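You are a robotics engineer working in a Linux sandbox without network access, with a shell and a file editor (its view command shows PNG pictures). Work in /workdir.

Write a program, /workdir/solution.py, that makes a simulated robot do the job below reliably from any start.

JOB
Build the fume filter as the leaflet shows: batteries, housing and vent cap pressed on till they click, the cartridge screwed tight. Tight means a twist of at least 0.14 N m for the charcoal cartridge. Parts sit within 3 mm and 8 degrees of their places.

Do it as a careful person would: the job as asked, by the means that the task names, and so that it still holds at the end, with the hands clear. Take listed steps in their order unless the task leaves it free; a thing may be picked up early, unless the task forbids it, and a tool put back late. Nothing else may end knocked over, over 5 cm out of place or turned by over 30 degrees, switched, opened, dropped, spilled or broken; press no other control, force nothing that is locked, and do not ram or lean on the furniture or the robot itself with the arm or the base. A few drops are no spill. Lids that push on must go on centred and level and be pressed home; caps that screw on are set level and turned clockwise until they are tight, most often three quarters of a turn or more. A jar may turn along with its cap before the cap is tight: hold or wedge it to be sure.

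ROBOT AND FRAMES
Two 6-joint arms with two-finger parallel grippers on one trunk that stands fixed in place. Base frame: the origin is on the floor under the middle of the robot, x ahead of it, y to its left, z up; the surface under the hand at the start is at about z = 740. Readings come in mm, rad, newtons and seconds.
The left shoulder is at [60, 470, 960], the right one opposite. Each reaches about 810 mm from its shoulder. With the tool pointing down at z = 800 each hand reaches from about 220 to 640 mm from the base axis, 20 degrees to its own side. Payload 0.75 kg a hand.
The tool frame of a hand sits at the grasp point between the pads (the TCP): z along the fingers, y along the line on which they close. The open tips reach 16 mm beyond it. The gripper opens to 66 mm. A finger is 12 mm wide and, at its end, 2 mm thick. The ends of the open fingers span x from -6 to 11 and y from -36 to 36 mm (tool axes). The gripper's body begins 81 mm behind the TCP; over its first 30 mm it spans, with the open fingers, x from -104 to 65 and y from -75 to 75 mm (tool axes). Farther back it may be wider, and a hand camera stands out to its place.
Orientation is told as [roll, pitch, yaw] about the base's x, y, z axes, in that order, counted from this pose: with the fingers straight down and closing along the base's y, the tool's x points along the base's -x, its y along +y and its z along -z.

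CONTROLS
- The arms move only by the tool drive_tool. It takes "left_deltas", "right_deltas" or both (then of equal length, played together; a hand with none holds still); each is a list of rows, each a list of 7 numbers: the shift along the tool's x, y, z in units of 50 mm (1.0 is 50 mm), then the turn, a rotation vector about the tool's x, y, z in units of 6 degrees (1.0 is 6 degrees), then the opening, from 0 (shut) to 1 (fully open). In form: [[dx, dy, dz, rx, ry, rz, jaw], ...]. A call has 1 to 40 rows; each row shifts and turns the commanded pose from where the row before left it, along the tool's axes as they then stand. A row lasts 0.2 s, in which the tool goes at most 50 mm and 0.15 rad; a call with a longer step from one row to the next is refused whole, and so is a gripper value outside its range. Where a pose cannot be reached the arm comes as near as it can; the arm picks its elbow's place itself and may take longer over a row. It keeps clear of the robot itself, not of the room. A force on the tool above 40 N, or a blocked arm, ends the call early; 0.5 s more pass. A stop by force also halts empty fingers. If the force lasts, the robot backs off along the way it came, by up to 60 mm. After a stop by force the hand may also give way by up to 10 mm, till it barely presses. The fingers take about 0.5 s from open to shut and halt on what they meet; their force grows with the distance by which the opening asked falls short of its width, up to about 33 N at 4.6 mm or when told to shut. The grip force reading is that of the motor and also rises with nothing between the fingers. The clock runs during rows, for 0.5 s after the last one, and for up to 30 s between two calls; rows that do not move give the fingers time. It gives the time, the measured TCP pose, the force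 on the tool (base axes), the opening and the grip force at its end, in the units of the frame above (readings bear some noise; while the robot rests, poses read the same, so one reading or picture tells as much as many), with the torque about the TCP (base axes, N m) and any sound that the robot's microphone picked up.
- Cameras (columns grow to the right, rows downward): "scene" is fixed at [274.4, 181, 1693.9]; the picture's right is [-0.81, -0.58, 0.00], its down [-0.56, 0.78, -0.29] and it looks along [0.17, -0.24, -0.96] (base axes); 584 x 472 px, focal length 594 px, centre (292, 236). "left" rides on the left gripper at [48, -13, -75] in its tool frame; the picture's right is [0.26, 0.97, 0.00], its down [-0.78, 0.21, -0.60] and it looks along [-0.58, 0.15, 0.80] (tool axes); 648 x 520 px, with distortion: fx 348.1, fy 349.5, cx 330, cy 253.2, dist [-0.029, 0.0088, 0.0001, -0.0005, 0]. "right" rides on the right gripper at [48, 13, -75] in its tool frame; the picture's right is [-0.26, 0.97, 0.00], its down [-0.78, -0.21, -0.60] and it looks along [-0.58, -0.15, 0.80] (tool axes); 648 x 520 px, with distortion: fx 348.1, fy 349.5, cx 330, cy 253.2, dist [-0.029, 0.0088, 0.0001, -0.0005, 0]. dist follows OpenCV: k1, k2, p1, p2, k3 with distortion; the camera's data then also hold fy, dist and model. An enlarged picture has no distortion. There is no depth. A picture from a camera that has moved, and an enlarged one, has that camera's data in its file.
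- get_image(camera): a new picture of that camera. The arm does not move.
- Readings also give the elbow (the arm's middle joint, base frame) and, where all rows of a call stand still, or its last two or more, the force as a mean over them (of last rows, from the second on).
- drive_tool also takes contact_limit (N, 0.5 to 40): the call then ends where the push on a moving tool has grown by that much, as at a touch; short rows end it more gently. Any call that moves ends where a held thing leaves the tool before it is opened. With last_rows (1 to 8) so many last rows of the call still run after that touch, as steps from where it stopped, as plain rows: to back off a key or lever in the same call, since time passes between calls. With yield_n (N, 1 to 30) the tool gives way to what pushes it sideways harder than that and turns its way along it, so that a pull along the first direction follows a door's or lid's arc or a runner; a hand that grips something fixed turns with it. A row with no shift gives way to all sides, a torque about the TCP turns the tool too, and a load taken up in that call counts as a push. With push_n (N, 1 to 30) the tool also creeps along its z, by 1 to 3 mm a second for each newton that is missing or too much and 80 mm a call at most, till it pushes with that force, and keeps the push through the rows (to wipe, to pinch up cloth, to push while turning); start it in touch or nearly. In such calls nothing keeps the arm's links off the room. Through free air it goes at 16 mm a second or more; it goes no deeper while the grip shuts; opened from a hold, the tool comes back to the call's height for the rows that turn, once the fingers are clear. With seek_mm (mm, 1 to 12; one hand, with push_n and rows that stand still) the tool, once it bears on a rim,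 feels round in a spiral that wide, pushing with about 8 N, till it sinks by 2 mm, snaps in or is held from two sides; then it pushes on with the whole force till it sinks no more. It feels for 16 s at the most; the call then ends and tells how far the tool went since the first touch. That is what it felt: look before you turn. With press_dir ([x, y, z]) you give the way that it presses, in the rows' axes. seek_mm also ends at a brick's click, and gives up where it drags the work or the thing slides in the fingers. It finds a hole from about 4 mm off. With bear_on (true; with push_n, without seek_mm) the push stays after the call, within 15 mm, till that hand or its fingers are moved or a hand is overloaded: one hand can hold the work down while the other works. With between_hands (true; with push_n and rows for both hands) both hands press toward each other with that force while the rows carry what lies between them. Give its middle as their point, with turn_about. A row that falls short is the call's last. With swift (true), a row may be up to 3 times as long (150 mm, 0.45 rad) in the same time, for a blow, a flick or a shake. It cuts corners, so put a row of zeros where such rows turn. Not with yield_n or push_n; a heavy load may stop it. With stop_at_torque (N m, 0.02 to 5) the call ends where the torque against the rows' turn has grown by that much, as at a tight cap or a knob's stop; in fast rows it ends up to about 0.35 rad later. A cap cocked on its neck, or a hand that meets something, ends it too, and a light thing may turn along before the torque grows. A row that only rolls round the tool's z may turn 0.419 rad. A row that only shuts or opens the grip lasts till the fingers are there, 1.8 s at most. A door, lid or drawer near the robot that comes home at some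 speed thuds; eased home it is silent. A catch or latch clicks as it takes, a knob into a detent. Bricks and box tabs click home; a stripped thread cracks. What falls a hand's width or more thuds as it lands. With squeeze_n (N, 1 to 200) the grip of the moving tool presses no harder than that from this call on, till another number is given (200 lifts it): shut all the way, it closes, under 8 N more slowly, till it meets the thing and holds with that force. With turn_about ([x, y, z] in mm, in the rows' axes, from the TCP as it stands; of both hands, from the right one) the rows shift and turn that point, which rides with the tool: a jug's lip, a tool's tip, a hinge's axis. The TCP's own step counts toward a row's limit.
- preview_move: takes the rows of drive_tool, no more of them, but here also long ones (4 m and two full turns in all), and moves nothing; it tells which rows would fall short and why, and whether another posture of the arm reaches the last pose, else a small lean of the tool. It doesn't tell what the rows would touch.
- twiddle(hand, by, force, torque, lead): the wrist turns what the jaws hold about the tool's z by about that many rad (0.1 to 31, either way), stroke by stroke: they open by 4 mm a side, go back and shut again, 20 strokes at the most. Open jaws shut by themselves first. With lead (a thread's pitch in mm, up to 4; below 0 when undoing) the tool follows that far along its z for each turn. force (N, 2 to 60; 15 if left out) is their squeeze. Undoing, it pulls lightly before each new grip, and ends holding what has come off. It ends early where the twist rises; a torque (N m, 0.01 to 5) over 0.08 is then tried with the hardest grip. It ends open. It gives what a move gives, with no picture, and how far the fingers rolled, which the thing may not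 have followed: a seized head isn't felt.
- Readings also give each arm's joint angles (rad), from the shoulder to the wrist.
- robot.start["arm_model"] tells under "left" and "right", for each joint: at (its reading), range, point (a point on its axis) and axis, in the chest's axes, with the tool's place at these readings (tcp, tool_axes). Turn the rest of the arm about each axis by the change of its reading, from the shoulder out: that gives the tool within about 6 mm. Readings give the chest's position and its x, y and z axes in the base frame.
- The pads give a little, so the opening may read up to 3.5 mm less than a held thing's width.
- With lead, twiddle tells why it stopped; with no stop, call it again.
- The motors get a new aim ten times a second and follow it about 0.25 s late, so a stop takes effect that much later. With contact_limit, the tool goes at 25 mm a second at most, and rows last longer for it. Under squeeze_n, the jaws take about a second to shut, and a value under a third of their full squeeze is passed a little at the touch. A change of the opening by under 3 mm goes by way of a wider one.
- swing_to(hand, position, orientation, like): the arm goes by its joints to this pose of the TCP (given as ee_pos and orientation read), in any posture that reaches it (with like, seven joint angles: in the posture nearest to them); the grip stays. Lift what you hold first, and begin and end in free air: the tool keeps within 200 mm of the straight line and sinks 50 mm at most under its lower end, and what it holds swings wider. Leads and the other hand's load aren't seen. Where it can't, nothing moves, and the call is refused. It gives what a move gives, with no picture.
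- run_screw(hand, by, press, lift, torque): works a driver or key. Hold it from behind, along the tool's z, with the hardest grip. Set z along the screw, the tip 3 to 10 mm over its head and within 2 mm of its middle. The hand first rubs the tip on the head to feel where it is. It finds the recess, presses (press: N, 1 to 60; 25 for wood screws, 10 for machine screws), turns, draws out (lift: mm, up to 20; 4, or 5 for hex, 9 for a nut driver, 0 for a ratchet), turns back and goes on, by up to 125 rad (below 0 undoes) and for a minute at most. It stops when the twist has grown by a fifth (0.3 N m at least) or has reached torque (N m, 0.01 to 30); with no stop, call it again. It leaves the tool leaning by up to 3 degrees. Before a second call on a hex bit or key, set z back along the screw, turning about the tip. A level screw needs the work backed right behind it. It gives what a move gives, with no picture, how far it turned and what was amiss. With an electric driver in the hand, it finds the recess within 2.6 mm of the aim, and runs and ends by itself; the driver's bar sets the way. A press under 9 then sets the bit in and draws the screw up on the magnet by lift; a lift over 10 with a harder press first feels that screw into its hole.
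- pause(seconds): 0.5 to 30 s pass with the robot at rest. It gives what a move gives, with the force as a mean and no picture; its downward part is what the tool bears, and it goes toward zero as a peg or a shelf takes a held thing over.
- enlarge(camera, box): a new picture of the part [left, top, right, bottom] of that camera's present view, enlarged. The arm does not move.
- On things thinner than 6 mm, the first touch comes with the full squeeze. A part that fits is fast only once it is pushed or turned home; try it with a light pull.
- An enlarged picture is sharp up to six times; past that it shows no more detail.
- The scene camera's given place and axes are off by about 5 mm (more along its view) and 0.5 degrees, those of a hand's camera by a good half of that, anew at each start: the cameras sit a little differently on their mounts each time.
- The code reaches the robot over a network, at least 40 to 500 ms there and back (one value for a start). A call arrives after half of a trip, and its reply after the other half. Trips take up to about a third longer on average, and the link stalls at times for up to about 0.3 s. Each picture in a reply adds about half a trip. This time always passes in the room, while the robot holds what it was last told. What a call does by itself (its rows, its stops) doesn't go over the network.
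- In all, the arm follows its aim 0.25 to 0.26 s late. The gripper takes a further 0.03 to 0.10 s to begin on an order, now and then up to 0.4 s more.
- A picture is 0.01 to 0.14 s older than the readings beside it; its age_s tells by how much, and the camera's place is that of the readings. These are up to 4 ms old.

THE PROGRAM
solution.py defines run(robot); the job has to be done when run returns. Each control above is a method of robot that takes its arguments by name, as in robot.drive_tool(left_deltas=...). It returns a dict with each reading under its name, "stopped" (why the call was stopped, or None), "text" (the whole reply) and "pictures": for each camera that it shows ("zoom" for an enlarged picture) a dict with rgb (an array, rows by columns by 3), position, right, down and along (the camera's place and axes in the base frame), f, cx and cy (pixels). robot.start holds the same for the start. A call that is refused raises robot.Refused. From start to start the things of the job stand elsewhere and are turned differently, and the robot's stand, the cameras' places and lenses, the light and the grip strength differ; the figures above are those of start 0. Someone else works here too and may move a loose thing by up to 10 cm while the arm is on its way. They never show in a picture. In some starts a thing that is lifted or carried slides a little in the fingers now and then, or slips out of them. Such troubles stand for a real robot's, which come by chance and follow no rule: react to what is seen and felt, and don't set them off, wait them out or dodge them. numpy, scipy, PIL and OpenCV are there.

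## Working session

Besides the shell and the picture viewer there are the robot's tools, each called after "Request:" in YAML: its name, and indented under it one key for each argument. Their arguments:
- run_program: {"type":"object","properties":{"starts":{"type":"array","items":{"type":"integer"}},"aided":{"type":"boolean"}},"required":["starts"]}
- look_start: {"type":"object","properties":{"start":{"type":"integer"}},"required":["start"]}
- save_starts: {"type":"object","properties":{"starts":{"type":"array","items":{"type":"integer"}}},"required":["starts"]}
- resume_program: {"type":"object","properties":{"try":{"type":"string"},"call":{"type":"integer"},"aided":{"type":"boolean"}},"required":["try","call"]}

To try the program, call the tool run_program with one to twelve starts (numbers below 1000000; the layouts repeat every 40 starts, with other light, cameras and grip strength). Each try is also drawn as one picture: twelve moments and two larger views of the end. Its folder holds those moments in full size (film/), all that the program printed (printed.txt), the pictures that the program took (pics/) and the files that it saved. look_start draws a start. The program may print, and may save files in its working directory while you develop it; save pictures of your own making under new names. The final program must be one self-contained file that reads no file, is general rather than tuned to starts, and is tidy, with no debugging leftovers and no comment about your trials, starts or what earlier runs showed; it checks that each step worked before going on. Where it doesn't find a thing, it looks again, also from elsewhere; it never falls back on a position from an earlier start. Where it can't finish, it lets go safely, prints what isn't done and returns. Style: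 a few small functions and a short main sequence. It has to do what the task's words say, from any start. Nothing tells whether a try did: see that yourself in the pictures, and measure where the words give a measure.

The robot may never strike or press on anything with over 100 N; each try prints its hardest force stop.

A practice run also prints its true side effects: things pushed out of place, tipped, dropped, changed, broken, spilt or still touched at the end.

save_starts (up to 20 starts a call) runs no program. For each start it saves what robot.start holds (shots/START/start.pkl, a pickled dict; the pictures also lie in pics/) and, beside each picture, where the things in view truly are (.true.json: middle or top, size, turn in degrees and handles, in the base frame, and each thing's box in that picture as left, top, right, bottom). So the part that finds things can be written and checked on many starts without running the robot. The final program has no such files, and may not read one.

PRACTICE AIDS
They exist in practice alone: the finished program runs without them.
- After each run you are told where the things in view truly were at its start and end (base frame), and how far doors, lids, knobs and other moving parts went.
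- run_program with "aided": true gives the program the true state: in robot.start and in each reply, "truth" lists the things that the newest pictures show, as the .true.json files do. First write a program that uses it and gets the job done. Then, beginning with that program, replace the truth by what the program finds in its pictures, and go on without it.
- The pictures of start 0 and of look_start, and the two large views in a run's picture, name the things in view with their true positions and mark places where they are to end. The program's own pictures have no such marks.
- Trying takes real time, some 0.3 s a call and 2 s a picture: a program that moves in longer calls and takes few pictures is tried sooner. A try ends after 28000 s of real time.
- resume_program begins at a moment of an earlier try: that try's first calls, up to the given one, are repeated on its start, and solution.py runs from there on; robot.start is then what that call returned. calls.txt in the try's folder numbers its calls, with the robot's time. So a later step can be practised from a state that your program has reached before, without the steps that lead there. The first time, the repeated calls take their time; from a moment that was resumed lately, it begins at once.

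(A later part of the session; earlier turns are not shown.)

```bash
cd /workdir && cat src/a_geom.py src/b_parts.py src/c_see.py
```

```text
"""Builds the fume filter: fan, batteries, housing, cartridge, dust filter and vent cap.

The scene camera maps the parts. Every grasp and every placement is then steered by the hand's
camera, which fits the outlines of known shapes. Lengths are in mm; poses are 4 x 4 matrices.
"""
import contextlib
import copy
import functools
import itertools
from typing import NamedTuple

import cv2
import numpy as np
from scipy.spatial import ConvexHull
from scipy.spatial.transform import Rotation

TABLE = 740.0
BENCH = np.array([(210, 680), (-330, 390)])  # the span in x and y where the parts are looked for
TIGHT = 0.14  # N m
HANDS = ("left", "right")
DOWN = np.diag([-1.0, 1.0, -1.0])
deg = np.radians


class Trouble(Exception):
    """A step did not go as it should."""


# ---------------------------------------------------------------- poses

def pose(place=(0, 0, 0), axes=np.eye(3)):
    T = np.eye(4)
    T[:3, :3], T[:3, 3] = axes, place
    return T


def turn(vector):
    return Rotation.from_rotvec(vector).as_matrix()


def turn_of(axes):
    return Rotation.from_matrix(axes[:3, :3]).as_rotvec()


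def shift(x=0, y=0, z=0):
    return pose((x, y, z))


def spin(angle):
    return pose(axes=turn((0, 0, angle)))


def flat(x, y, yaw, z=TABLE):
    return shift(x, y, z) @ spin(yaw)


def inv(T):
    return pose(-T[:3, :3].T @ T[:3, 3], T[:3, :3].T)


def apply(T, points):
    return np.asarray(points) @ T[:3, :3].T + T[:3, 3]


def twist(T):
    return np.r_[T[:3, 3], turn_of(T)]


def untwist(v):
    return pose(v[:3], turn(v[3:]))


def yaw_of(T):
    return np.arctan2(T[1, 0] - T[0, 1], T[0, 0] + T[1, 1])


def tilt_of(T):
    return np.arccos(np.clip(T[2, 2], -1, 1))


def wrap(angle, period=2 * np.pi):
    return (angle + period / 2) % period - period / 2


def norm(v):
    return np.linalg.norm(v, axis=-1)


def between(A, B, share):
    return pose(A[:3, 3] + share * (B[:3, 3] - A[:3, 3]), A[:3, :3] @ turn(share * turn_of(inv(A) @ B)))


# ---------------------------------------------------------------- shapes

# What a piece has more of than its surroundings, as weights on log red, green and blue.
DARK, LIGHT = (-0.33, -0.33, -0.33), (0.6, 0.4, 0.0)
GREEN, BLUE, WARM, GOLD = (-0.9, 1.4, -0.5), (-1.0, 0.0, 1.0), (0.8, 0.0, -0.8), (0.9, -0.2, -0.5)
PALE, GREY, PLAIN = (0.6, -0.2, 0.3), (1.0, 0.1, -0.85), (0.0, 0.0, 0.0)


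class Piece:
    """A convex piece of a thing. Its outline is looked for by its tint; a solid one hides others."""

    def __init__(self, points, tint=PLAIN, solid=True):
        self.points, self.tint, self.solid = np.asarray(points, float), np.array(tint), solid
        hull = ConvexHull(self.points)
        self.planes = np.unique(hull.equations.round(5), axis=0)
        face = np.repeat(np.arange(len(hull.simplices)), 3)
        other = hull.neighbors.ravel()
        ends = np.stack([np.roll(hull.simplices, k, 1).ravel() for k in (1, 2)], 1)
        self.ends = ends[face < other]
        self.faces = hull.equations[face[face < other]], hull.equations[other[face < other]]

    def moved(self, T):
        return Piece(apply(T, self.points), self.tint, self.solid)

    def outline(self, eye, spacing):
        """Points along the outline as seen from the eye, each with the ways that are outward and along."""
        front = [f[:, :3] @ eye + f[:, 3] > 0 for f in self.faces]
        ends = self.ends[front[0] != front[1]]
        a, b = self.points[ends[:, 0]], self.points[ends[:, 1]]
        run = np.r_[0, np.cumsum(norm(b - a))]
        at = np.arange(spacing / 2, run[-1], spacing)
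        k = np.searchsorted(run, at) - 1
        share = (at - run[k]) / (run[k + 1] - run[k])
        points = a[k] + share[:, None] * (b - a)[k]
        out = np.cross(points - eye, (b - a)[k])
        out *= (np.sign(np.sum(out * (points - self.points.mean(0)), 1)) / norm(out))[:, None]
        return points, out, (b - a)[k] / norm(b - a)[k, None]

    def hides(self, eye, points, margin):
        start = self.planes[:, :3] @ eye + self.planes[:, 3] - margin
        rate = (points - eye) @ self.planes[:, :3].T
        t = -start / np.where(np.abs(rate) < 1e-9, 1e-9, rate)
        enter = np.where(rate <= -1e-9, t, 0).max(1).clip(0)
        return enter < np.where(rate > -1e-9, t, 1).min(1).clip(None, 1)


def oblong(sx, sy, z, corner=0.0):
    arcs = [(0.0,)] * 4 if not corner else [deg(90 * k + np.array([0, 22.5, 45, 67.5, 90])) for k in range(4)]
    return [(i * (sx / 2 - corner) + corner * np.cos(a), j * (sy / 2 - corner) + corner * np.sin(a), z)
            for (i, j), arc in zip(((1, 1), (-1, 1), (-1, -1), (1, -1)), arcs) for a in arc]


def ring(radius, z):
    return [(radius * np.cos(a), radius * np.sin(a), z) for a in deg(np.arange(0, 360, 10))]


def block(sx, sy, z0, z1, tint=PLAIN, at=np.eye(4), bevel=0.0, corner=0.0):
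    points = oblong(sx, sy, z0, corner) + oblong(sx, sy, z1 - bevel, corner)
    if bevel:
        points += oblong(sx - 2 * bevel, sy - 2 * bevel, z1, corner)
    return Piece(apply(at, points), tint)


def drum(radius, z0, z1, tint=PLAIN, bevel=0.0):
    return Piece(ring(radius, z0) + ring(radius, z1 - bevel) + (ring(radius - bevel, z1) if bevel else []), tint)


def patch(sx, sy, tint, at):
    return Piece(apply(at, oblong(sx, sy, 0) + oblong(sx, sy, 0.05)), tint, solid=False)


def disc(radius, z, tint):
    return Piece(ring(radius, z) + ring(radius, z + 0.05), tint, solid=False)


# ---------------------------------------------------------------- the parts, each with its origin under its middle

def chassis_shape():
    pieces = [block(152, 68, 0, 9.5), patch(151, 67.2, GREY, shift(z=9.7))]
    for end in (spin(0), spin(np.pi)):
        pieces += [patch(30, 38, GREEN, end @ shift(45, 0, 10.1)),
                   block(6.8, 21.8, 10, 17, GOLD, end @ shift(45), bevel=1.3),
                   block(3.9, 49.1, 10, 20.7, DARK, end @ shift(64.7), bevel=1.6)]
    return pieces + [block(2.85, 29.7, 10, 15.8, DARK, spin(k * np.pi / 2) @ shift(22), bevel=1) for k in range(4)]


def housing_shape():
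    upright = pose(axes=turn((np.pi / 2, 0, 0)))
    grille = [patch(n, 1.95, DARK, shift(0, 4 * k, 39)) for k, n in zip(range(-2, 3), (18, 24, 25, 24, 18))]
    vents = [patch(1.95, 15, DARK, spin(a) @ shift(6 * k, -28, 15) @ upright) for k in range(-5, 6) for a in (0, np.pi)]
    tops = [patch(140, 56, LIGHT, shift(z=30.2)), disc(14.9, 38.95, LIGHT)]
    return [block(140, 56, 0, 30.2, LIGHT), drum(16, 30, 38.9, bevel=1.2)] + tops + grille + vents


def cap_shape():
    return [drum(25, 0, 25, WARM)] + [patch(13, 2, DARK, spin(k * np.pi / 8) @ shift(14.5, 0, 25)) for k in range(16)]


def finger_shape(opening):
    tip = [(x, y, 16.0) for x in (-1.42, 8.92) for y in (0.06, 0.66)]
    root = [(x, y, -30.0) for x in (-17.56, 17.61) for y in (4.44, 22.49)]
    knuckle = [(x, y, z) for x, z in ((-17.6, -29), (21, -27), (33, -44), (34, -80), (-36, -80)) for y in (4.4, 36)]
    return [Piece((np.array(points) + (0, opening / 2, 0)) * (1, side, 1), tint)
            for points, tint in ((tip + root, DARK), (knuckle, PLAIN)) for side in (1, -1)]


SHAPES = {
    "chassis": chassis_shape(),
    "fan": [block(40, 40, 1.5, 20, DARK, corner=3.3), disc(18.6, 20, (-1, 0, 0.3)), disc(8.4, 20, (0, 0.4, 0.6))],
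    "battery": [block(26, 40, 0, 21.8, GREEN, bevel=0.65, corner=3.3), patch(22, 12, PALE, shift(z=21.8))],
    "housing": housing_shape(),
    "cartridge": [drum(25, 0, 11.6, DARK), drum(25, 11.6, 38.5, WARM), drum(25, 38.5, 50, DARK, 0.8), drum(21.2, 50, 56.5, DARK, 1)],
    "dust filter": [drum(17, 17.8, 20, BLUE, 0.5), drum(16.7, 3, 17.8), drum(17, 1, 3, BLUE)],
    "vent cap": cap_shape(),
}

# The faces that a part shows from above. Here the tint is a colour: log red, green and blue, less the mat's.
WHITE, SKY = (0.48, 0.37, 0.27), (-0.52, -0.23, 0.06)
FACES = {
    "chassis": [patch(152, 68, (-0.06, -0.12, -0.16), shift(z=10)),
                *(patch(30, 38, (-0.62, -0.31, -0.66), shift(x, 0, 10.1)) for x in (-45, 45))],
    "fan": [patch(42, 42, (-0.8, -0.78, -0.72), shift(z=20)), disc(8.4, 20, SKY)],
    "battery": [patch(26, 40, (-0.41, 0.08, -0.4), shift(z=22)), patch(22, 12, WHITE, shift(z=22))],
    "housing": [patch(140, 56, WHITE, shift(z=30.2))],
    "cartridge": [disc(25, 52, (-0.7, -0.79, -0.85))],
    "dust filter": [disc(17, 20, SKY)],
    "vent cap": [disc(25, 25, (0.42, -0.16, -0.75))],
}
# A part that has fallen over shows the colour of its first face, but for these: the length and the colour of what they show.
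FLANKS = {"fan": (40, (-0.57, -0.66, -0.72)), "cartridge": (27, (0.3, 0.05, -0.87)), "dust filter": (15, WHITE)}


# ---------------------------------------------------------------- fitting outlines to a picture

class View:
    """A picture with its lens and the pose that was given for its camera."""

    def __init__(self, picture):
        self.rgb = np.asarray(picture["rgb"], np.float32)
        self.focal = np.array([picture["f"], picture.get("fy", picture["f"])])
        self.centre = np.array([picture["cx"], picture["cy"]])
        self.bend = picture["dist"][:2] if "dist" in picture else (0, 0)
        axes = np.array([picture[k] for k in ("right", "down", "along")]).T
        self.pose = pose(picture["position"], Rotation.from_matrix(axes).as_matrix())
        self.size = np.array(self.rgb.shape[1::-1])
        self.smooth = cv2.GaussianBlur(self.rgb, (0, 0), 0.7)

    def project(self, points):
        xy = points[..., :2] / np.maximum(points[..., 2:], 1.0)
        r2 = np.minimum(np.sum(xy ** 2, -1, keepdims=True), 2.5)
        return xy * (1 + self.bend[0] * r2 + self.bend[1] * r2 ** 2) * self.focal + self.centre - 0.5

    def shows(self, pixels, border=4):
        return np.all((pixels > border) & (pixels < self.size - 1 - border), -1)

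    def sample(self, image, pixels):
        pixels = pixels.astype(np.float32)
        return cv2.remap(image, pixels[..., 0], pixels[..., 1], cv2.INTER_LINEAR, borderMode=cv2.BORDER_REPLICATE)


class Outline:
    """The parts of a thing's outlines that a view shows when the thing is at T in the camera's frame."""

    def __init__(self, view, pieces, T, blockers=(), gap=4.0):
        eye = inv(T)[:3, 3]
        spacing = gap * max(norm(eye), 40) / view.focal[0]
        drawn = [p for p in pieces if p.tint.any()]
        found = [p.outline(eye, spacing) for p in drawn]
        points, out, along = (np.vstack([f[k] for f in found]) for k in range(3))
        which = np.concatenate([np.full(len(f[0]), k) for k, f in enumerate(found)])
        seen = apply(T, points)
        keep = view.shows(view.project(seen)) & (seen[:, 2] > 5)
        for piece in pieces:
            if piece.solid:
                keep[keep] = ~piece.hides(eye, points[keep], -0.15)
        for others, U, margin in blockers:
            local = apply(inv(U), seen)
            for piece in others:
                if piece.solid:
                    keep[keep] = ~piece.hides(inv(U)[:3, 3], local[keep], margin)
        self.points, self.tints = points[keep], np.array([p.tint for p in drawn], np.float32)[which[keep]]
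        self.pixels = view.project(seen[keep])
        tangent = view.project(apply(T, self.points + 0.05 * along[keep])) - self.pixels
        outward = view.project(apply(T, self.points + 0.05 * out[keep])) - self.pixels
        normal = tangent[:, ::-1] * (1, -1)
        self.normals = normal * (np.sign(np.sum(normal * outward, 1)) / (norm(normal) + 1e-12))[:, None]


def edges(view, outline, reach):
    """For each outline point: offsets along its normal at which there are edges, and how well each fits its tint."""
    steps = np.arange(-reach - 2.5, reach + 2.6, 0.5)
    line = outline.pixels[:, None] + steps[:, None] * outline.normals[:, None]
    side = (outline.normals[:, ::-1] * (1, -1))[:, None]
    colour = sum(view.sample(view.smooth, line + k * side) for k in (-1, 0, 1)) / 3
    slope = norm(colour[:, 2:] - colour[:, :-2])
    before, here, after = slope[:, 3:-5], slope[:, 4:-4], slope[:, 5:-3]
    level = np.einsum("nsc,nc->ns", np.log(colour + 15), outline.tints)
    contrast = level[:, 2:-8] - level[:, 8:-2]
    peak = (here > before) & (here >= after) & (here > 1.5) & (contrast > 0.04)
    offsets = steps[5:-5] + 0.25 * (before - after) / np.minimum(before - 2 * here + after, -1e-6)
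    return np.where(peak, offsets, 0), np.where(peak, np.minimum(contrast / 0.2, 1), 0)


def match(view, outline, reach):
    """The offset of the likeliest edge at each outline point, and its weight."""
    offsets, quality = edges(view, outline, reach)
    best = np.argmax(quality * np.exp(-(offsets / reach) ** 2), 1)[:, None]
    return np.take_along_axis(offsets, best, 1)[:, 0], np.take_along_axis(quality, best, 1)[:, 0]


def leverage(view, outline, T):
    """How far each outline point moves along its normal when the thing shifts or turns in its own frame."""
    moved = [view.project(apply(T @ untwist(v), outline.points)) for v in np.eye(6) * 1e-3]
    return np.stack([np.sum((m - outline.pixels) * outline.normals, 1) for m in moved], 1) * 1e3


def support(view, outline):
    """The share of the outline that lies on fitting edges."""
    if len(outline.points) < 12:
        return 0.0
    offsets, quality = match(view, outline, 2.0)
    return float(np.mean(np.sqrt(quality) * (np.abs(offsets) < 1.3)))


def refine(view, pieces, T, prior, spread, blockers=(), reaches=(10, 7, 5, 3, 2, 2)):
    """Move a thing from T onto the edges, and score the fit. `spread` tells how far it may lie from `prior`, in its own axes."""
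    stiff = np.diag(1 / np.asarray(spread, float) ** 2) if np.ndim(spread) == 1 else np.linalg.inv(spread)
    for reach in reaches:
        outline = Outline(view, pieces, T, blockers)
        if len(outline.points) < 12:
            return T, 0.0
        offsets, quality = match(view, outline, reach)
        J, step, away = leverage(view, outline, T), np.zeros(6), twist(inv(prior) @ T)
        for scale in reach * np.array([1.0, 0.6, 0.4, 0.3]):
            w = quality / (1 + ((offsets - J @ step) / scale) ** 2) ** 2 / (1 + reach / 2) ** 2
            step = np.linalg.solve(J.T @ (J * w[:, None]) + stiff, J.T @ (w * offsets) - stiff @ away)
        T = T @ untwist(step)
    return T, support(view, Outline(view, pieces, T, blockers)) - min(0.004 * away @ stiff @ away, 0.1)


def best_fit(view, pieces, starts, *priors, **options):
    return max((refine(view, pieces, T, *priors, **options) for T in starts), key=lambda fit: fit[1])


def slide(view, pieces, T, reach, blockers=(), count=1):
    """Poses like T, slid across the line of sight by up to `reach` pixels to where the outline fits best."""
    outline = Outline(view, pieces, T, blockers, gap=7.0)
    if len(outline.points) < 8:
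        return []
    depths, level = apply(T, outline.points)[:, 2:], cv2.GaussianBlur(np.log(view.rgb + 15), (0, 0), 2.5)
    steps = np.array(list(itertools.product(range(-reach, reach + 1, 2), repeat=2))) * np.median(depths) / view.focal
    pixels = outline.pixels + steps[:, None] * view.focal / depths
    slope = sum(np.einsum("snc,nc->sn", view.sample(cv2.Sobel(level, cv2.CV_32F, 1 - k, k) / 8, pixels),
                          outline.tints * outline.normals[:, k:k + 1]) for k in (0, 1))
    score, found = np.sum(np.clip(-slope, -0.01, 0.035) * view.shows(pixels, 0), 1), []
    for _ in range(count):
        best = steps[score.argmax()]
        found.append(shift(*best) @ T)
        score[norm(steps - best) < 9 * np.median(depths) / view.focal[0]] = -np.inf
    return found


HOPS = [shift(z=z) for z in (6, -6)] + [pose(axes=turn(sign * np.array(step))) for sign in (1, -1)
                                        for step in ((0.06, 0, 0), (0, 0.06, 0), (0, 0, 0.08), (0, 0, 0.25))]


def search(view, pieces, guess, spread, blockers, reach, enough):
    """The best fit within `reach` pixels of a guess. It hops about till the score is enough or gets no better."""
    starts = [guess] + slide(view, pieces, guess, reach, blockers, 1 + reach // 30)
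    best, idle = best_fit(view, pieces, starts, guess, spread, blockers, reaches=(16, 12) * (reach > 30) + (10, 7, 5, 3, 2, 2)), 0
    for hop in HOPS * 3:
        if best[1] > enough or idle == len(HOPS):
            break
        fit = best_fit(view, pieces, slide(view, pieces, best[0] @ hop, 24, blockers) or [guess], guess, spread, blockers, reaches=(7, 5, 3, 2, 2))
        best, idle = (fit, 0) if fit[1] > best[1] + 0.02 else (best, idle + 1)
    return best
```

```bash
cd /workdir && cat src/d_kin.py src/e_arm.py src/g_survey.py
```

```text
# ---------------------------------------------------------------- the arm's geometry

UPPER, OFFSET, FORE, HAND = 300.0, 59.5, 300.0, 199.7
LOW = np.array([-3.054, -1.815, 0.035, -3.054, -1.832, -3.054])
HIGH = np.array([3.054, 1.221, 3.106, 3.054, 2.199, 3.054])


class Chain:
    """An arm's six joints: azimuth, shoulder, elbow, forearm roll, wrist pitch and wrist roll."""

    def __init__(self, shoulder, sense):
        self.shoulder, self.sense = np.asarray(shoulder, float), sense

    def frames(self, q):
        T, frames = pose(self.shoulder), []
        links = [(0, 0, 0), (0, 0, 0), (OFFSET, 0, UPPER), (0, 0, FORE), (0, 0, 0), (0, 0, 0)]
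        for k, (angle, link) in enumerate(zip(q, links)):
            axis = np.array((0, 1, 0) if k in (1, 2, 4) else (0, 0, self.sense))
            T = T @ pose(link, turn(angle * axis))
            frames.append((T[:3, 3], T[:3, :3] @ axis))
        return frames, T @ shift(z=HAND)

    def tool(self, q):
        return self.frames(q)[1]

    def jacobian(self, q):
        frames, T = self.frames(q)
        return np.array([np.r_[np.cross(axis, T[:3, 3] - point), axis] for point, axis in frames]).T

    def joints(self, T):
        """Joint angles for a tool pose, elbow up, or for the nearest pose within reach."""
        x, y, z = T[:3, 3] - HAND * T[:3, 2] - self.shoulder
        azimuth, span, upper = np.arctan2(y, x), np.sqrt(x * x + y * y + z * z), np.hypot(UPPER, OFFSET)
        bend = np.arccos(np.clip((span ** 2 - upper ** 2 - FORE ** 2) / (2 * upper * FORE), -1, np.cos(0.15)))
        lift = np.arctan2(np.hypot(x, y), z) - np.arctan2(FORE * np.sin(bend), upper + FORE * np.cos(bend))
        skew = np.arctan2(OFFSET, UPPER)
        (ca, cp), (sa, sp) = np.cos([azimuth, lift + bend]), np.sin([azimuth, lift + bend])
        W = np.array([[ca * cp, sa * cp, -sp], [-sa, ca, 0], [ca * sp, sa * sp, cp]]) @ T[:3, :3]
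        rolls = self.sense * np.array([azimuth, np.arctan2(W[1, 2], W[0, 2]), np.arctan2(W[2, 1], -W[2, 0])])
        return np.clip([rolls[0], lift - skew, bend + skew, rolls[1], np.arccos(np.clip(W[2, 2], -1, 1)), rolls[2]], LOW, HIGH)


# ---------------------------------------------------------------- moving an arm

STICTION = np.array([2.6, 21.0, 7.5, 3.0, 3.0, 2.0]) * 1e-3
SAG = np.array([0.0, -11.0, 2.0, 0.0, -1.0, 0.0]) * 1e-3
STIFFNESS = np.array([300.0, 310.0, 310.0, 120.0, 120.0, 120.0]) * 1e3
ROW_UNITS = np.r_[[50.0] * 3, [deg(6)] * 3]
OPEN, WRIST = 66.0, 2.8


class Slack(NamedTuple):
    """What has to be added to the readings of a tool's place and axes."""
    place: np.ndarray
    axes: np.ndarray


class Arm:
    """One arm. Its methods speak of where the tool truly is, as its camera last measured against the readings."""

    def __init__(self, robot, hand):
        self.robot, self.hand = robot, hand
        shoulder = np.add(robot.start["arm_model"][hand]["point"][1], robot.start["chest position"])
        self.chain = Chain(shoulder, -1 if hand == "left" else 1)
        self.slack, self.sag, self.astray = Slack(np.zeros(3), np.eye(3)), SAG.copy(), False
        self.jaw, self.snaps, self.popped = OPEN, 0, False
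        self.load, self.hold = None, None  # the grasp with which it took a part, and that part's pose in the tool as last seen
        self.take(robot.start)
        self.aim, self.led = self.read, self.chain.joints(self.read)
        self.lens = View(robot.start["pictures"][hand])
        self.calibrate(self.lens)
        self.home = self.out_of_sight(robot.start["pictures"]["scene"]["position"])

    def out_of_sight(self, eye):
        """A resting pose in which the arm hides nothing of the bench from a camera."""
        rays = np.array([np.linspace((x, y, TABLE), eye, 30) for x in np.linspace(*BENCH[0], 5) for y in np.linspace(*BENCH[1], 8)])

        def room(T):
            frames = self.chain.frames(self.chain.joints(T))[0]
            limb = np.vstack([np.linspace(frames[2][0], frames[4][0], 6), np.linspace(frames[4][0], T[:3, 3], 4)])
            return min(norm(rays[:, :, None] - limb).min(), 110)

        return max((flat(*self.chain.shoulder[:2], -self.chain.sense * deg(a), 950) @ pose((210, 0, 0), DOWN)
                    for a in (0, 30, 60, 90)), key=room)

    def take(self, reply):
        axes = Rotation.from_euler("xyz", reply[self.hand + "_orientation"]).as_matrix() @ DOWN
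        self.read, self.reply = pose(reply[self.hand + "_ee_pos"], axes), reply
        self.width = reply[self.hand + "_gripper_width"]
        heard = " ".join(line for line in reply["text"].splitlines() if line.startswith("heard"))
        self.snaps, self.popped = self.snaps + heard.count("snap"), self.popped or "pop" in heard
        DEBUG_reply(self)  #D

    @property
    def tool(self):
        return pose(self.read[:3, 3] + self.slack.place, self.slack.axes @ self.read[:3, :3])

    def fix(self, tool):
        self.slack = Slack(tool[:3, 3] - self.read[:3, 3], tool[:3, :3] @ self.read[:3, :3].T)

    def joints(self, tool):
        return self.chain.joints(pose(tool[:3, 3] - self.slack.place, self.slack.axes.T @ tool[:3, :3]))

    def drive(self, aims, **options):
        """Send commanded poses, one a row. Returns whether all of them ran."""
        for first in range(0, len(aims), 40):
            part = [self.aim] + aims[first:first + 40]
            rows = [[*map(float, twist(inv(a) @ b) / ROW_UNITS), self.jaw / OPEN] for a, b in zip(part, part[1:])]
            self.take(self.robot.drive_tool(**{self.hand + "_deltas": rows}, **options))
            self.aim = self.read if self.reply["stopped"] else part[-1]
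            self.astray |= "out of reach" in self.reply["text"]
            if self.reply["stopped"]:
                return False
        return True

    def restate_aim(self):
        """In free air, name the commanded pose outright: after a row that fell short, the sum of the rows no longer tells it."""
        angles = Rotation.from_matrix(self.aim[:3, :3] @ DOWN).as_euler("xyz")
        self.take(self.robot.swing_to(hand=self.hand, position=self.aim[:3, 3].tolist(), orientation=angles.tolist(),
                                      like=self.reply[self.hand + "_joint angles"]))
        self.astray = False

    def command(self, angles, **options):
        """Command these joint angles one after the other, in as many rows as that takes."""
        poses = [self.aim]
        for q in angles:
            start, end = poses[-1], self.chain.tool(np.clip(q, LOW, HIGH))
            count = int(np.max(norm(twist(inv(start) @ end).reshape(2, 3)) / (48, 0.145))) + 1
            poses += [between(start, end, (k + 1) / count) for k in range(count)]
        return self.drive(poses[1:], **options)

    def follow(self, path, relax=True):
        """Run through joint angles, each led by its joint's friction, and ease off at the end."""
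        path = np.array([self.chain.joints(self.read), *path])
        aims = list(path[1:] + self.sag + STICTION * np.tanh(np.diff(path, axis=0) / 1e-3))
        self.led = aims[-1]
        return self.command(aims + [self.led] * 2 + [path[-1] + self.sag] * relax)

    def pushing(self, force):
        """The angles to command so that the tool pushes straight down with this force, where the last path ended."""
        return self.led - force * self.chain.jacobian(self.chain.joints(self.read))[2] / STIFFNESS

    def press(self, most):
        """Push down harder and harder, from where the last path ended, till a latch snaps. Returns whether one did."""
        snaps = self.snaps
        for force in np.arange(3, most + 1, 3):
            if not self.command([self.pushing(force)] * 2) or self.snaps > snaps:
                break
        print("    pressed", force, self.reply[self.hand + "_contact_force"])  #D
        return self.snaps > snaps

    def line(self, goal, step=12.0):
        start = self.tool
        count = int(np.max(norm(twist(inv(start) @ goal).reshape(2, 3)) / (step, 0.1))) + 1
        return [self.joints(between(start, goal, (k + 1) / count)) for k in range(count)]

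    def arc(self, goal):
        """A path by the joints on which the height changes evenly."""
        a, b = self.chain.joints(self.read), self.joints(goal)
        count = int(max(norm(goal[:3, 3] - self.tool[:3, 3]) / 32, norm(b - a) / 0.14)) + 2
        path = []
        for share in 0.5 - 0.5 * np.cos(np.linspace(0, np.pi, count + 3)[1:]):
            T = self.chain.tool(a + share * (b - a))
            T[2, 3] = max(T[2, 3], self.read[2, 3] + share * (goal[2, 3] - self.tool[2, 3]))
            path.append(self.chain.joints(T))
        return path

    def travel(self, path):
        """Follow a path through free air, and learn from the miss how the joints sag."""
        if not self.follow(path) or norm(self.chain.tool(path[-1])[:3, 3] - self.read[:3, 3]) > 35:
            raise Trouble(f"the {self.hand} arm fell short: {self.reply['stopped'] or 'out of reach'}")
        self.sag += 0.6 * np.clip(path[-1] - self.chain.joints(self.read), -0.01, 0.01)

    def move(self, goal, step=12.0):
        self.travel(self.line(goal, step))

    def rest(self):
        self.follow([self.chain.joints(self.read)])

    def grip(self, opening, squeeze=200):
        self.jaw = float(np.clip(opening, 0, OPEN))
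        self.drive([self.aim] * (3 if opening else 9), squeeze_n=squeeze)

    def view(self):
        view = View(self.robot.get_image(camera=self.hand)["pictures"][self.hand])
        view.pose = self.tool @ self.mount
        return view

    def fingers(self):
        return finger_shape(self.width), inv(self.mount), 1.5

    def calibrate(self, view):
        """Find how the camera sits on its mount, from the fingers in its picture."""
        T = given = inv(view.pose) @ self.read
        for steps, reaches in (((-3, 3), (30, 20, 12)), ((0, -2.5, 2.5), ())):
            starts = [T @ shift(*step) for step in itertools.product(steps, repeat=3)]
            T, score = best_fit(view, finger_shape(self.width), starts, given, [2.5] * 3 + [0.004] * 3, reaches=reaches + (8, 5, 3, 2, 2))
        print("calibrated", self.hand, "%.2f" % score, show(inv(given) @ T))  #D
        self.mount = inv(T)


# ---------------------------------------------------------------- finding the parts in a picture of the whole bench

CELL, BORDER = 2.5, 40
CHART = np.stack(np.meshgrid(*(np.arange(low - CELL * BORDER, high + CELL * BORDER, CELL) for low, high in BENCH), indexing="ij"), -1)
INNER = np.s_[BORDER:-BORDER, BORDER:-BORDER]
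PERCHES = (14, 44, 96)  # the heights at which a part may come to lie on the assembly


class Chart:
    """A view redrawn as from straight above, with its colours told against the mat's."""

    def __init__(self, view):
        self.view, self.plain = view, 0.0
        middle = norm(CHART - (420, 20)) < 140
        self.plain = np.nanmedian(self.colours(0)[middle], 0)
        mask = cv2.morphologyEx(np.uint8(self.likeness(np.zeros(3), 0) > 0.5), cv2.MORPH_OPEN, np.ones((5, 5)))
        labels = cv2.connectedComponents(mask)[1]
        self.mat = np.percentile(CHART[labels == np.bincount(labels[middle & (mask > 0)], minlength=1).argmax()], (0.3, 99.7), 0)

    def colours(self, height):
        view = self.view
        pixels = view.project(apply(inv(view.pose), np.dstack([CHART, np.full(CHART.shape[:2], TABLE + height)])))
        return np.where(view.shows(pixels, 0)[..., None], np.log(view.sample(view.smooth, pixels) + 15) - self.plain, np.nan)

    def likeness(self, colour, height):
        off = self.colours(height) - colour
        light = off.mean(-1)
        hue = norm(off - light[..., None]) / (0.06 + 0.2 * norm(colour - colour.mean()))
        return np.nan_to_num(1 / (1 + (light / 0.3) ** 2 + hue ** 2)).astype(np.float32)

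    def marks(self, thing, lift):
        """For each face that shows: where the chart has its colour, and points just inside and just outside its edge."""
        above = np.array([0, 0, 1e4])
        for face in thing.faces:
            edge, out, _ = face.outline(above, max(4, np.ptp(face.points[:, :2], axis=0).max() / 14))
            shown = ~np.any([p.hides(above, edge - 3 * out + (0, 0, 7), 0) for p in thing.pieces if p.solid], 0)
            if shown.mean() > 0.3:
                yield self.likeness(face.tint, face.points[0, 2] + lift), (edge - 3 * out)[shown], (edge + 4 * out)[shown]

    def by_colour(self, thing, lift):
        """The likeliest poses of a thing at some height over the table, each with a score."""
        marks, places = list(self.marks(thing, lift)), CHART[INNER]
        period = 2 * np.pi / (1 if thing.name == "chassis" else max(thing.kind.sides, 2))
        yaws = [0.0] if thing.kind.sides == ROUND else np.arange(0, period, 4 / thing.radius)
        scores = np.zeros((len(yaws), *places.shape[:2]), np.float32)
        for (score, yaw), (likeness, *rings) in itertools.product(zip(scores, yaws), marks):
            for points, sign in zip(rings, (1, -1)):
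                cells = np.rint(apply(spin(yaw), points)[:, :2] / CELL).astype(int) + BORDER
                score += sum(likeness[i:i + len(score), j:j + score.shape[1]] for i, j in cells) * (sign / len(cells) / len(marks))
        best = scores.max(0) - np.minimum(norm(places - places.clip(*self.mat)) / 400, 0.2)
        for _ in range(4):
            i, j = np.unravel_index(best.argmax(), best.shape)
            yield best[i, j], flat(*places[i, j], yaws[scores[:, i, j].argmax()], TABLE + lift)
            best[norm(places - places[i, j]) < 25] = -1

    def finds(self, thing, lift):
        """Those poses, moved onto the picture's edges and scored by them too."""
        nudges = (0, -30, 30) if thing.name == "fan" else (0, -7.5, 7.5) if thing.name == "vent cap" else (0,)
        for (score, at), end in itertools.product(self.by_colour(thing, lift), (0, np.pi) if thing.kind.sides == 1 else (0,)):
            if score > 0.2:
                guess = inv(self.view.pose) @ at @ spin(end)
                starts = [guess @ spin(deg(a)) for a in nudges]
                T, edges = best_fit(self.view, thing.pieces, starts, guess, [4, 4, 0.5, 0.01, 0.01, 0.5], reaches=(4, 3, 2, 2))
                yield score + edges, flat(*(self.view.pose @ T)[:2, 3], yaw_of(self.view.pose @ T), TABLE + lift)

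    def ways(self, thing, fallen):
        """Scored poses and postures of a thing. One that may have fallen can lie tipped over, or on the assembly."""
        ways = [(UPRIGHT, 0, 0.0)]
        if fallen and thing.name in FALLS:
            ways += [(posture, 0, 0.42) for posture in FALLS[thing.name]] + [(UPRIGHT, lift, 0.1) for lift in PERCHES]
        for posture, lift, doubt in ways:
            for score, at in self.finds(thing if posture == thing.posture else Thing(thing.name, None, posture), lift):
                as_before = 0.05 * np.cos(yaw_of(inv(thing.pose) @ at)) if posture == thing.posture != UPRIGHT else 0
                if score > 0.85 + doubt / 2:
                    yield score - doubt + as_before, at, posture, thing

    def locate(self, things, known=(), fallen=()):
        """Give their poses to those of the things that show apart from the known ones. Returns the rest."""
        missing, known = list(things), list(known)
        finds = [find for thing in things for find in self.ways(thing, thing.name in fallen)]
        for score, at, posture, thing in sorted(finds, key=lambda find: (find[3].name != "chassis", -find[0])):
            gap = min([25] + [other.gap(apply(at, [(0, 0, 5)])) for other in known])
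            if thing in missing and (0 < gap < 12 if at[2, 3] > TABLE else gap > 8):
                print("      found", thing.name, tuple(posture), "%.2f" % score, show(at), "" if thing.pose is None else "%.0f" % norm(at[:2, 3] - thing.pose[:2, 3]))  #D
                if posture != thing.posture:
                    thing.lay(posture)
                thing.pose = at
                missing.remove(thing)
                known.append(thing)
        return missing
```

```bash
cd /workdir && cat src/f_plan.py
```

```text
# ---------------------------------------------------------------- the things on the table

class Grip(NamedTuple):
    yaw: float             # of the hand on the part
    width: float           # between the pads
    tips: float            # how high on the part the fingertips end
    ledge: bool = False    # the tips rest on the part
    upright: bool = False  # the hand stands right on the part's axis
    price: float = 0.0
    ahead: float = 0.0     # how far along the part's x the pads lie
    leans: tuple = (0, 8, 16, 24, 32, 40, -10, -20, -30)


class Posture(NamedTuple):
    quarters: int = 0  # how many quarter turns a part has tipped over; on its side, its top lies toward x
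    yaw: float = 0.0   # its turn about its own axis before that


class Kind(NamedTuple):
    size: tuple
    sides: int           # in how many turns it looks the same
    grips: tuple         # those that serve to mount it
    spare: tuple = ()    # more that serve to move it about on the mat
    seats: tuple = ()    # where it goes, on the chassis
    entry: float = 0.0   # how far above its seat it rests when it has missed
    inside: float = 0.0  # and how far at the most when it has gone in
    press: float = 0.0   # the most newtons with which it is pressed, still held, till it clicks
    hides: bool = False  # whether it hides its seat from the camera of the hand that holds it
    sinks: float = -1.0  # how far above its seat it is lowered to


ROUND = 16
AROUND = np.arange(8) * np.pi / 8
KINDS = {
    "chassis": Kind((152, 68, 21), 2, (), (Grip(0, 47, 10, True), Grip(np.pi / 2, 47, 10, True))),
    "fan": Kind((40, 40, 20), 4, (Grip(0, 40, 9),), (), (shift(z=10),), 6, 4),
    "battery": Kind((26, 40, 22), 2, (Grip(0, 40, 8), Grip(np.pi / 2, 26, 8, price=1.5)), (),
                    (shift(45, 0, 10.5), shift(-45, 0, 10.5)), 6.5, 5.2, 27),
    "housing": Kind((140, 56, 40), 2, (Grip(0, 56, 10),), tuple(Grip(yaw, 32, 30, True, price=1.5) for yaw in AROUND),
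                    (shift(z=10.5),), 10, 4.5, 33, True),
    "cartridge": Kind((50, 50, 57), ROUND, (Grip(0, 50, 26, upright=True),), (Grip(0, 50, 26),), (shift(z=42.5),),
                      9, 7.5, hides=True, sinks=3.5),
    "dust filter": Kind((34, 34, 20), ROUND, (Grip(0, 34, 11),), (), (shift(z=92.5),), 7, 4),
    "vent cap": Kind((50, 50, 25), ROUND, (Grip(0, 50, 9),), (), (shift(z=92.5),), 7, 5),
}
ON_HOUSING = (Grip(np.pi / 2, 54, 40.7, True),)
ON_CAP = tuple(Grip(yaw, 12, 117.5, True) for yaw in AROUND)
ON_CARTRIDGE = tuple(Grip(yaw, 50, 70, upright=True) for yaw in AROUND)


UPRIGHT, ON_SIDE, ON_END, UPSIDE_DOWN = Posture(), Posture(1), Posture(1, np.pi / 2), Posture(2)
FALLS = {"fan": (ON_SIDE, UPSIDE_DOWN), "battery": (ON_SIDE, ON_END, UPSIDE_DOWN), "cartridge": (ON_SIDE,),
         "dust filter": (ON_SIDE,), "vent cap": (ON_SIDE, UPSIDE_DOWN)}


class Thing:
    """A part, with the parts that have been mounted on it. Its frame has z up and its origin under its middle, however it lies."""

    def __init__(self, name, at=None, posture=UPRIGHT):
        self.name, self.pose = name, at
        self.lay(posture)

    def lay(self, posture):
        """Take on the shape, the looks and the grips of a posture."""
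        self.posture, self.rest = posture, np.eye(4)
        self.kind, self.pieces, self.faces = KINDS[self.name], SHAPES[self.name], FACES[self.name]
        self.grips = self.kind.grips + self.kind.spare
        if posture != UPRIGHT:
            self.tip_over()
        self.top, self.radius = self.kind.size[2], max(norm(piece.points[:, :2]).max() for piece in self.pieces)
        corners = np.array(oblong(*self.kind.size[:2], 5, self.radius * (self.kind.sides == ROUND)))
        self.rim = np.vstack([*np.linspace(corners, np.roll(corners, 1, 0), 10), corners * (0.5, 0, 1)])
        self.hull = np.vstack([corners * (1, 1, 0), corners * (1, 1, self.top / 5)])

    def tip_over(self):
        """The grips of a fallen part's kind are those with which the hand can turn it a quarter back."""
        axes = turn((0, self.posture.quarters * np.pi / 2, 0)) @ turn((0, 0, self.posture.yaw))
        x, y, z = np.rint(np.abs(axes) @ self.kind.size)
        curved, sides = self.kind.sides == ROUND, self.kind.sides if self.posture == UPSIDE_DOWN else 1
        length, colour = FLANKS.get(self.name, (x, self.faces[0].tint))
        self.rest = pose((0, 0, z / 2), axes) @ shift(z=-self.kind.size[2] / 2)
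        self.pieces = [piece.moved(self.rest) for piece in self.pieces if piece.solid]
        self.faces = [disc(x / 2, z, colour) if sides == ROUND else patch(min(length, x), y, colour, shift(z=0.7 * z if curved else z))]
        self.grips = [Grip(yaw, y, max(z / 2 - 9, 8)) for yaw in (0, np.pi)]
        turners = [Grip(yaw, y, max(z / 2 - 8, 7), ahead=max(15 - x / 2, 0), leans=(lean,)) for yaw, lean in ((0, -40), (np.pi, 50))]
        self.kind = Kind((x, y, z), sides, tuple(turners))

    def turned_back(self):
        """The posture that a fallen part has after a quarter turn back, and the pose of its new frame in the present one."""
        posture = ON_SIDE if self.posture == UPSIDE_DOWN else UPRIGHT
        return posture, self.rest @ inv(Thing(self.name, None, posture).rest)

    def plus(self, part, seat):
        built = copy.copy(self)
        built.pieces = self.pieces + [piece.moved(seat) for piece in part.pieces]
        built.faces = self.faces + [face.moved(seat) for face in part.faces]
        built.top = max(self.top, seat[2, 3] + part.top)
        if part.name == "battery":
            built.grips = self.grips[:1]
        if part.name == "housing":
            built.grips = [grip._replace(tips=grip.tips + seat[2, 3]) for grip in part.kind.grips]
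        return built

    def gap(self, points, most=25.0):
        local = apply(inv(self.pose), points)
        local = local[(local[:, 2] < self.top + most) & (norm(local[:, :2]) < self.radius + most)]
        solid = [p.planes for p in self.pieces if p.solid and len(local)]
        return min([most] + [(local @ planes[:, :3].T + planes[:, 3]).max(1).min() for planes in solid])


class Bench:
    """The arms, the assembly, the parts that are still loose, and how far the work has got."""

    def __init__(self, robot):
        self.robot, self.arms = robot, [Arm(robot, hand) for hand in HANDS]
        self.scene, self.mat = View(robot.start["pictures"]["scene"]), None
        self.steps = [(name, seat) for name, kind in KINDS.items() for seat in kind.seats]
        self.base, self.loose = Thing("chassis"), [Thing(name) for name, _ in self.steps]
        self.untight, self.cap_loose, self.troubles, self.fallen = False, False, 0, set()

    def others(self, *things):
        return [other for other in (self.base, *self.loose) if other not in things and other.pose is not None]

    def on_mat(self, points):
        return np.abs(points[:, :2] - points[:, :2].clip(*self.mat)).max() < 8 and points[:, 0].min() > 255

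    def distances(self, place):
        return sorted(norm(place[:2, 3] - (arm.chain.shoulder + arm.slack.place)[:2]) for arm in self.arms)

    def snaps(self):
        return sum(arm.snaps for arm in self.arms)

    def unlatched(self):
        """Whether the housing's latch was heard to let go."""
        return any(arm.popped for arm in self.arms)

    def relatched(self):
        for arm in self.arms:
            arm.popped = False

    def too_far_to_screw(self):
        needed = self.untight or any(part.name == "cartridge" for part in self.loose)
        return needed and self.distances(self.base.pose)[0] > UPRIGHT_REACH

    def undone(self):
        return (["pressing the housing home"] * self.unlatched() + ["tightening the cartridge"] * self.untight
                + ["mounting the " + name for name, _ in self.steps] + ["pressing the vent cap home"] * self.cap_loose)


# ---------------------------------------------------------------- choosing a hand and a grasp

PADS = 10.0
NO_WAY, STOPOVER = 40.0, 3.0
UPRIGHT_REACH = 572.0  # from the shoulder


class Grasp(NamedTuple):
    cost: float
    thing: Thing = None
    arm: Arm = None
    grip: Grip = None
    hold: np.ndarray = None   # the part's pose in the tool's frame
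    start: np.ndarray = None  # its pose where it is taken and where it is put, each in the turn that suits the arm
    end: np.ndarray = None
    mounts: bool = False      # whether that end is its seat
    rights: bool = False      # whether it is turned a quarter toward upright on the way


def cheapest(grasps):
    return min(grasps, key=lambda grasp: grasp.cost, default=Grasp(NO_WAY))


@functools.lru_cache(None)
def hand_points(opening):
    """Points all over the fingers and on the front of the gripper's body, in the tool's frame."""
    points = [(x, y, z) for x in np.linspace(-104, 65, 10) for y in np.linspace(-75, 75, 9) for z in (-81, -111)]
    for z in np.r_[16:-30:-6, -30:-81:-12]:
        low, high, thick = (np.interp(z, (-80, -30, 16), v) for v in ((-36, -18, -1.5), (34, 18, 9), (36, 23, 1)))
        points += [(x, side * (opening / 2 + y), z) for x in np.linspace(low, high, 4) for y in (0, thick) for side in (1, -1)]
    return np.array(points)


def opening_for(grip):
    return min(grip.width + (12 if grip.ledge else 20), OPEN)


def holds(grips):
    """The ways to hold a part: a price, the grip, and the part's pose in the tool's frame."""
    for grip in grips:
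        for lean in deg((0,) if grip.upright else grip.leans):
            height = grip.tips + (16 - PADS) * np.cos(lean) + 5.2 * abs(np.sin(lean))
            pads = flat(grip.ahead, 0, grip.yaw, height) @ pose(axes=turn((0, -lean, 0)) @ DOWN)
            tool = pads @ shift(0 if grip.upright else -3.75, 0, -PADS)
            yield grip.price + (lean / 0.45) ** 2 + 0.5 * (lean < 0), grip, inv(tool)


def strain(arm, tool):
    """How awkward it is for the arm to have the tool here, and somewhat higher."""
    price = 0.0
    for q in (arm.joints(tool), arm.joints(shift(z=55) @ tool)):
        room = np.minimum(q - LOW, HIGH - q).min()
        if q[2] < 0.55 or room < 0.05 or q[4] < 0.3:
            return np.inf
        price += 5 * max(1.15 - q[2], 0) ** 2 + max(0.6 - room, 0) + 20 * max(0.14 - room, 0) + 0.02 * q[5] ** 2
    return price if apply(tool, [(0, 0, -90), (0, 0, -HAND)])[:, 0].min() > 245 else np.inf


def crowding(tool, opening, wall, loose, base):
    """A price for the hand's coming near the loose things, the assembly or the leaflet that leans back from `wall`."""
    points = apply(tool, hand_points(opening))
    leaflet = np.min(wall + 0.65 * (points[:, 2] - TABLE) - points[:, 0])
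    least = min([leaflet, 4 * base.gap(points) + 4 if base else 25] + [thing.gap(points) for thing in loose])
    return np.inf if least < 3 else max(18 - least, 0) ** 2 / 50


def easiest(grasp, place, loose, base=None, limit=NO_WAY, sides=None):
    """Of the turns in which a part looks the same at a place (on the base, or else on the mat), the easiest, with its price."""
    turned = [place @ spin(a) for a in np.linspace(0, 2 * np.pi, sides or grasp.thing.kind.sides, endpoint=False)]
    opening, weight = (grasp.grip.width + 6, 1.5) if base else (opening_for(grasp.grip), 1.0)
    wall = max(555.0, apply(place, grasp.thing.rim)[:, 0].max() + 10)
    best = limit, None
    for price, k in sorted((weight * strain(grasp.arm, T @ inv(grasp.hold)), k) for k, T in enumerate(turned)):
        if price < best[0]:
            price += crowding(turned[k] @ inv(grasp.hold), opening, wall, loose, base)
            best = min(best, (price, turned[k]), key=lambda choice: choice[0])
    return best


def grasps_at(bench, thing, grips, seat=None):
    """All ways to hold a thing where it lies, or at a seat, the cheapest first."""
    found, base = [], bench.base
    site = (thing.pose, bench.others(thing)) if seat is None else (base.pose @ seat, bench.others(thing, base), base)
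    for (price, grip, hold), arm in itertools.product(holds(grips), bench.arms):
        cost, start = easiest(Grasp(0, thing, arm, grip, hold), *site)
        if start is not None:
            found.append(Grasp(price + cost, thing, arm, grip, hold, start))
    return sorted(found, key=lambda grasp: grasp.cost)


def best_to(grasps, place, loose, base=None, limit=NO_WAY):
    """The best of these grasps to take a part on to a place; one without an arm if none stays under the limit."""
    best = Grasp(limit)
    for grasp in grasps:
        if grasp.cost < best.cost:
            cost, end = easiest(grasp, place, loose, base, best.cost - grasp.cost)
            best = best if end is None else grasp._replace(cost=grasp.cost + cost, end=end, mounts=base is not None)
    return best


def free_spots(bench, thing, ghosts=()):
    """Poses for a part on the mat where nothing is in its way, each with the room around it."""
    turns = {1: 8, 2: 6, 4: 3, ROUND: 1}[thing.kind.sides]
    for x, y, k in itertools.product(range(290, 516, 25), range(-200, 201, 25), range(turns)):
        spot = flat(x, y, 2 * np.pi / thing.kind.sides * k / turns)
        points = apply(spot, thing.rim)
        room = min(other.gap(points, 45) for other in [*bench.others(thing), *ghosts]) if bench.on_mat(points) else 0
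        if room > 15:
            yield room, spot


def by_stopover(bench, thing, onward, best):
    """A grasp that takes a part to a spot from which one of the onward grasps can take it, if that is cheaper than `best`."""
    outs, others = grasps_at(bench, thing, thing.grips)[:8], bench.others(thing)
    for room, spot in free_spots(bench, thing):
        rest = STOPOVER + (45 - room) / 30 + best_to(onward, spot, others, limit=best.cost - STOPOVER).cost
        first = best_to(outs, spot, others, limit=2 * (best.cost - rest))
        best = first._replace(cost=rest + first.cost / 2) if first.arm else best
    return best


def route(bench, thing, seat):
    """The first grasp on a part's way to its seat, priced for the whole way. It may end at a stopover on the mat."""
    base, grips = bench.base, thing.kind.grips
    best = best_to(grasps_at(bench, thing, grips), base.pose @ seat, bench.others(thing, base), base)
    return by_stopover(bench, thing, grasps_at(bench, thing, grips, seat)[:6], best) if best.cost > STOPOVER else best


def set_right(bench, thing):
    """A grasp that turns a fallen part a quarter back or, failing that, lays it where that can be done."""
    (posture, step), grips = thing.turned_back(), thing.kind.grips
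    turned = Thing(thing.name, None, posture)
    best = to_better_place(bench, turned, [grasp._replace(thing=turned, hold=grasp.hold @ step) for grasp in grasps_at(bench, thing, grips)])
    if best.arm:
        return best._replace(thing=thing, hold=best.hold @ inv(step), rights=True)
    turners = [Grasp(0, thing, arm, grip, hold) for (_, grip, hold), arm in itertools.product(holds(grips), bench.arms)]
    return by_stopover(bench, thing, turners, Grasp(NO_WAY))


def to_better_place(bench, thing, grasps, ghosts=()):
    """Of these grasps, the one that best takes a part to a free spot within easy reach."""
    best = Grasp(2 * NO_WAY)
    for room, spot in free_spots(bench, thing, ghosts):
        near, far = bench.distances(spot)
        remote = (max(near - 535, 0) + 0.5 * (far - 500) + 2 * (45 - room)) / 16
        grasp = best_to(grasps, spot, bench.others(thing), limit=best.cost - remote)
        best = grasp._replace(cost=grasp.cost + remote) if grasp.arm else best
    return best


def clear_away(bench, parts, ghosts=()):
    """A grasp that takes the first of these parts that can be taken to a better place."""
    for part in parts:
        grasp = to_better_place(bench, part, grasps_at(bench, part, part.grips)[:8], ghosts)
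        if grasp.arm:
            return grasp
    raise Trouble("there is no way to get at the next part")


def nearest(bench, thing, place):
    """The loose parts that stand near a thing at a place, the nearest first."""
    gaps = {part: part.gap(apply(place, thing.rim), 100) for part in bench.others(thing, bench.base)}
    return sorted((part for part in gaps if gaps[part] < 80), key=gaps.get)


def bring_near(bench):
    """A grasp that slides the assembly to where a hand can stand upright on it, or that first clears its way."""
    base, ways = bench.base, []
    gaps = {part: part.gap(apply(base.pose, base.rim)) for part in bench.loose}
    for step in itertools.product(range(-180, 181, 15), repeat=2):
        path = [shift(*point) for point in np.linspace((0, 0), step, 7)[1:]]
        near = bench.distances(path[-1] @ base.pose)[0]
        if near < UPRIGHT_REACH - 17 and bench.on_mat(apply(path[-1] @ base.pose, base.rim)):
            swept = np.vstack([apply(T @ base.pose, base.rim) for T in path])
            blockers = [part for part in bench.loose if part.gap(swept) < min(14, gaps[part] - 1)]
            squeezed = sum(25 - part.gap(swept[-len(base.rim):]) for part in bench.loose if part not in blockers)
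            ways.append(((norm(np.array(step)) + 2 * max(near - 530, 0) + 2 * squeezed) / 40 + 8 * len(blockers), path, blockers))
    ways, grasps = sorted(ways, key=lambda way: way[0])[:20], grasps_at(bench, base, base.grips)[:8]
    if ways and ways[0][2]:
        return clear_away(bench, ways[0][2], [Thing("chassis", T @ base.pose) for T in ways[0][1]])
    best = cheapest(grasp._replace(cost=price + grasp.cost + max(easiest(grasp, T @ grasp.start, bench.loose, sides=1)[0] for T in path),
                                   end=path[-1] @ grasp.start)
                    for (price, path, blockers), grasp in itertools.product(ways, grasps) if not blockers)
    return best if best.cost < NO_WAY else clear_away(bench, nearest(bench, base, base.pose))


def next_grasp(bench):
    """What to take next, and where to."""
    base, (name, seat) = bench.base, bench.steps[0]
    if bench.too_far_to_screw():
        return bring_near(bench)
    parts = sorted((part for part in bench.loose if part.name == name), key=lambda part: -part.posture.quarters)
    best = cheapest(route(bench, part, seat) for part in parts) if parts[0].posture == UPRIGHT else set_right(bench, parts[0])
    if best.arm:
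        return best
    crowded = base.pose @ seat if grasps_at(bench, parts[0], parts[0].grips) else parts[0].pose
    return clear_away(bench, nearest(bench, parts[0], crowded))
```

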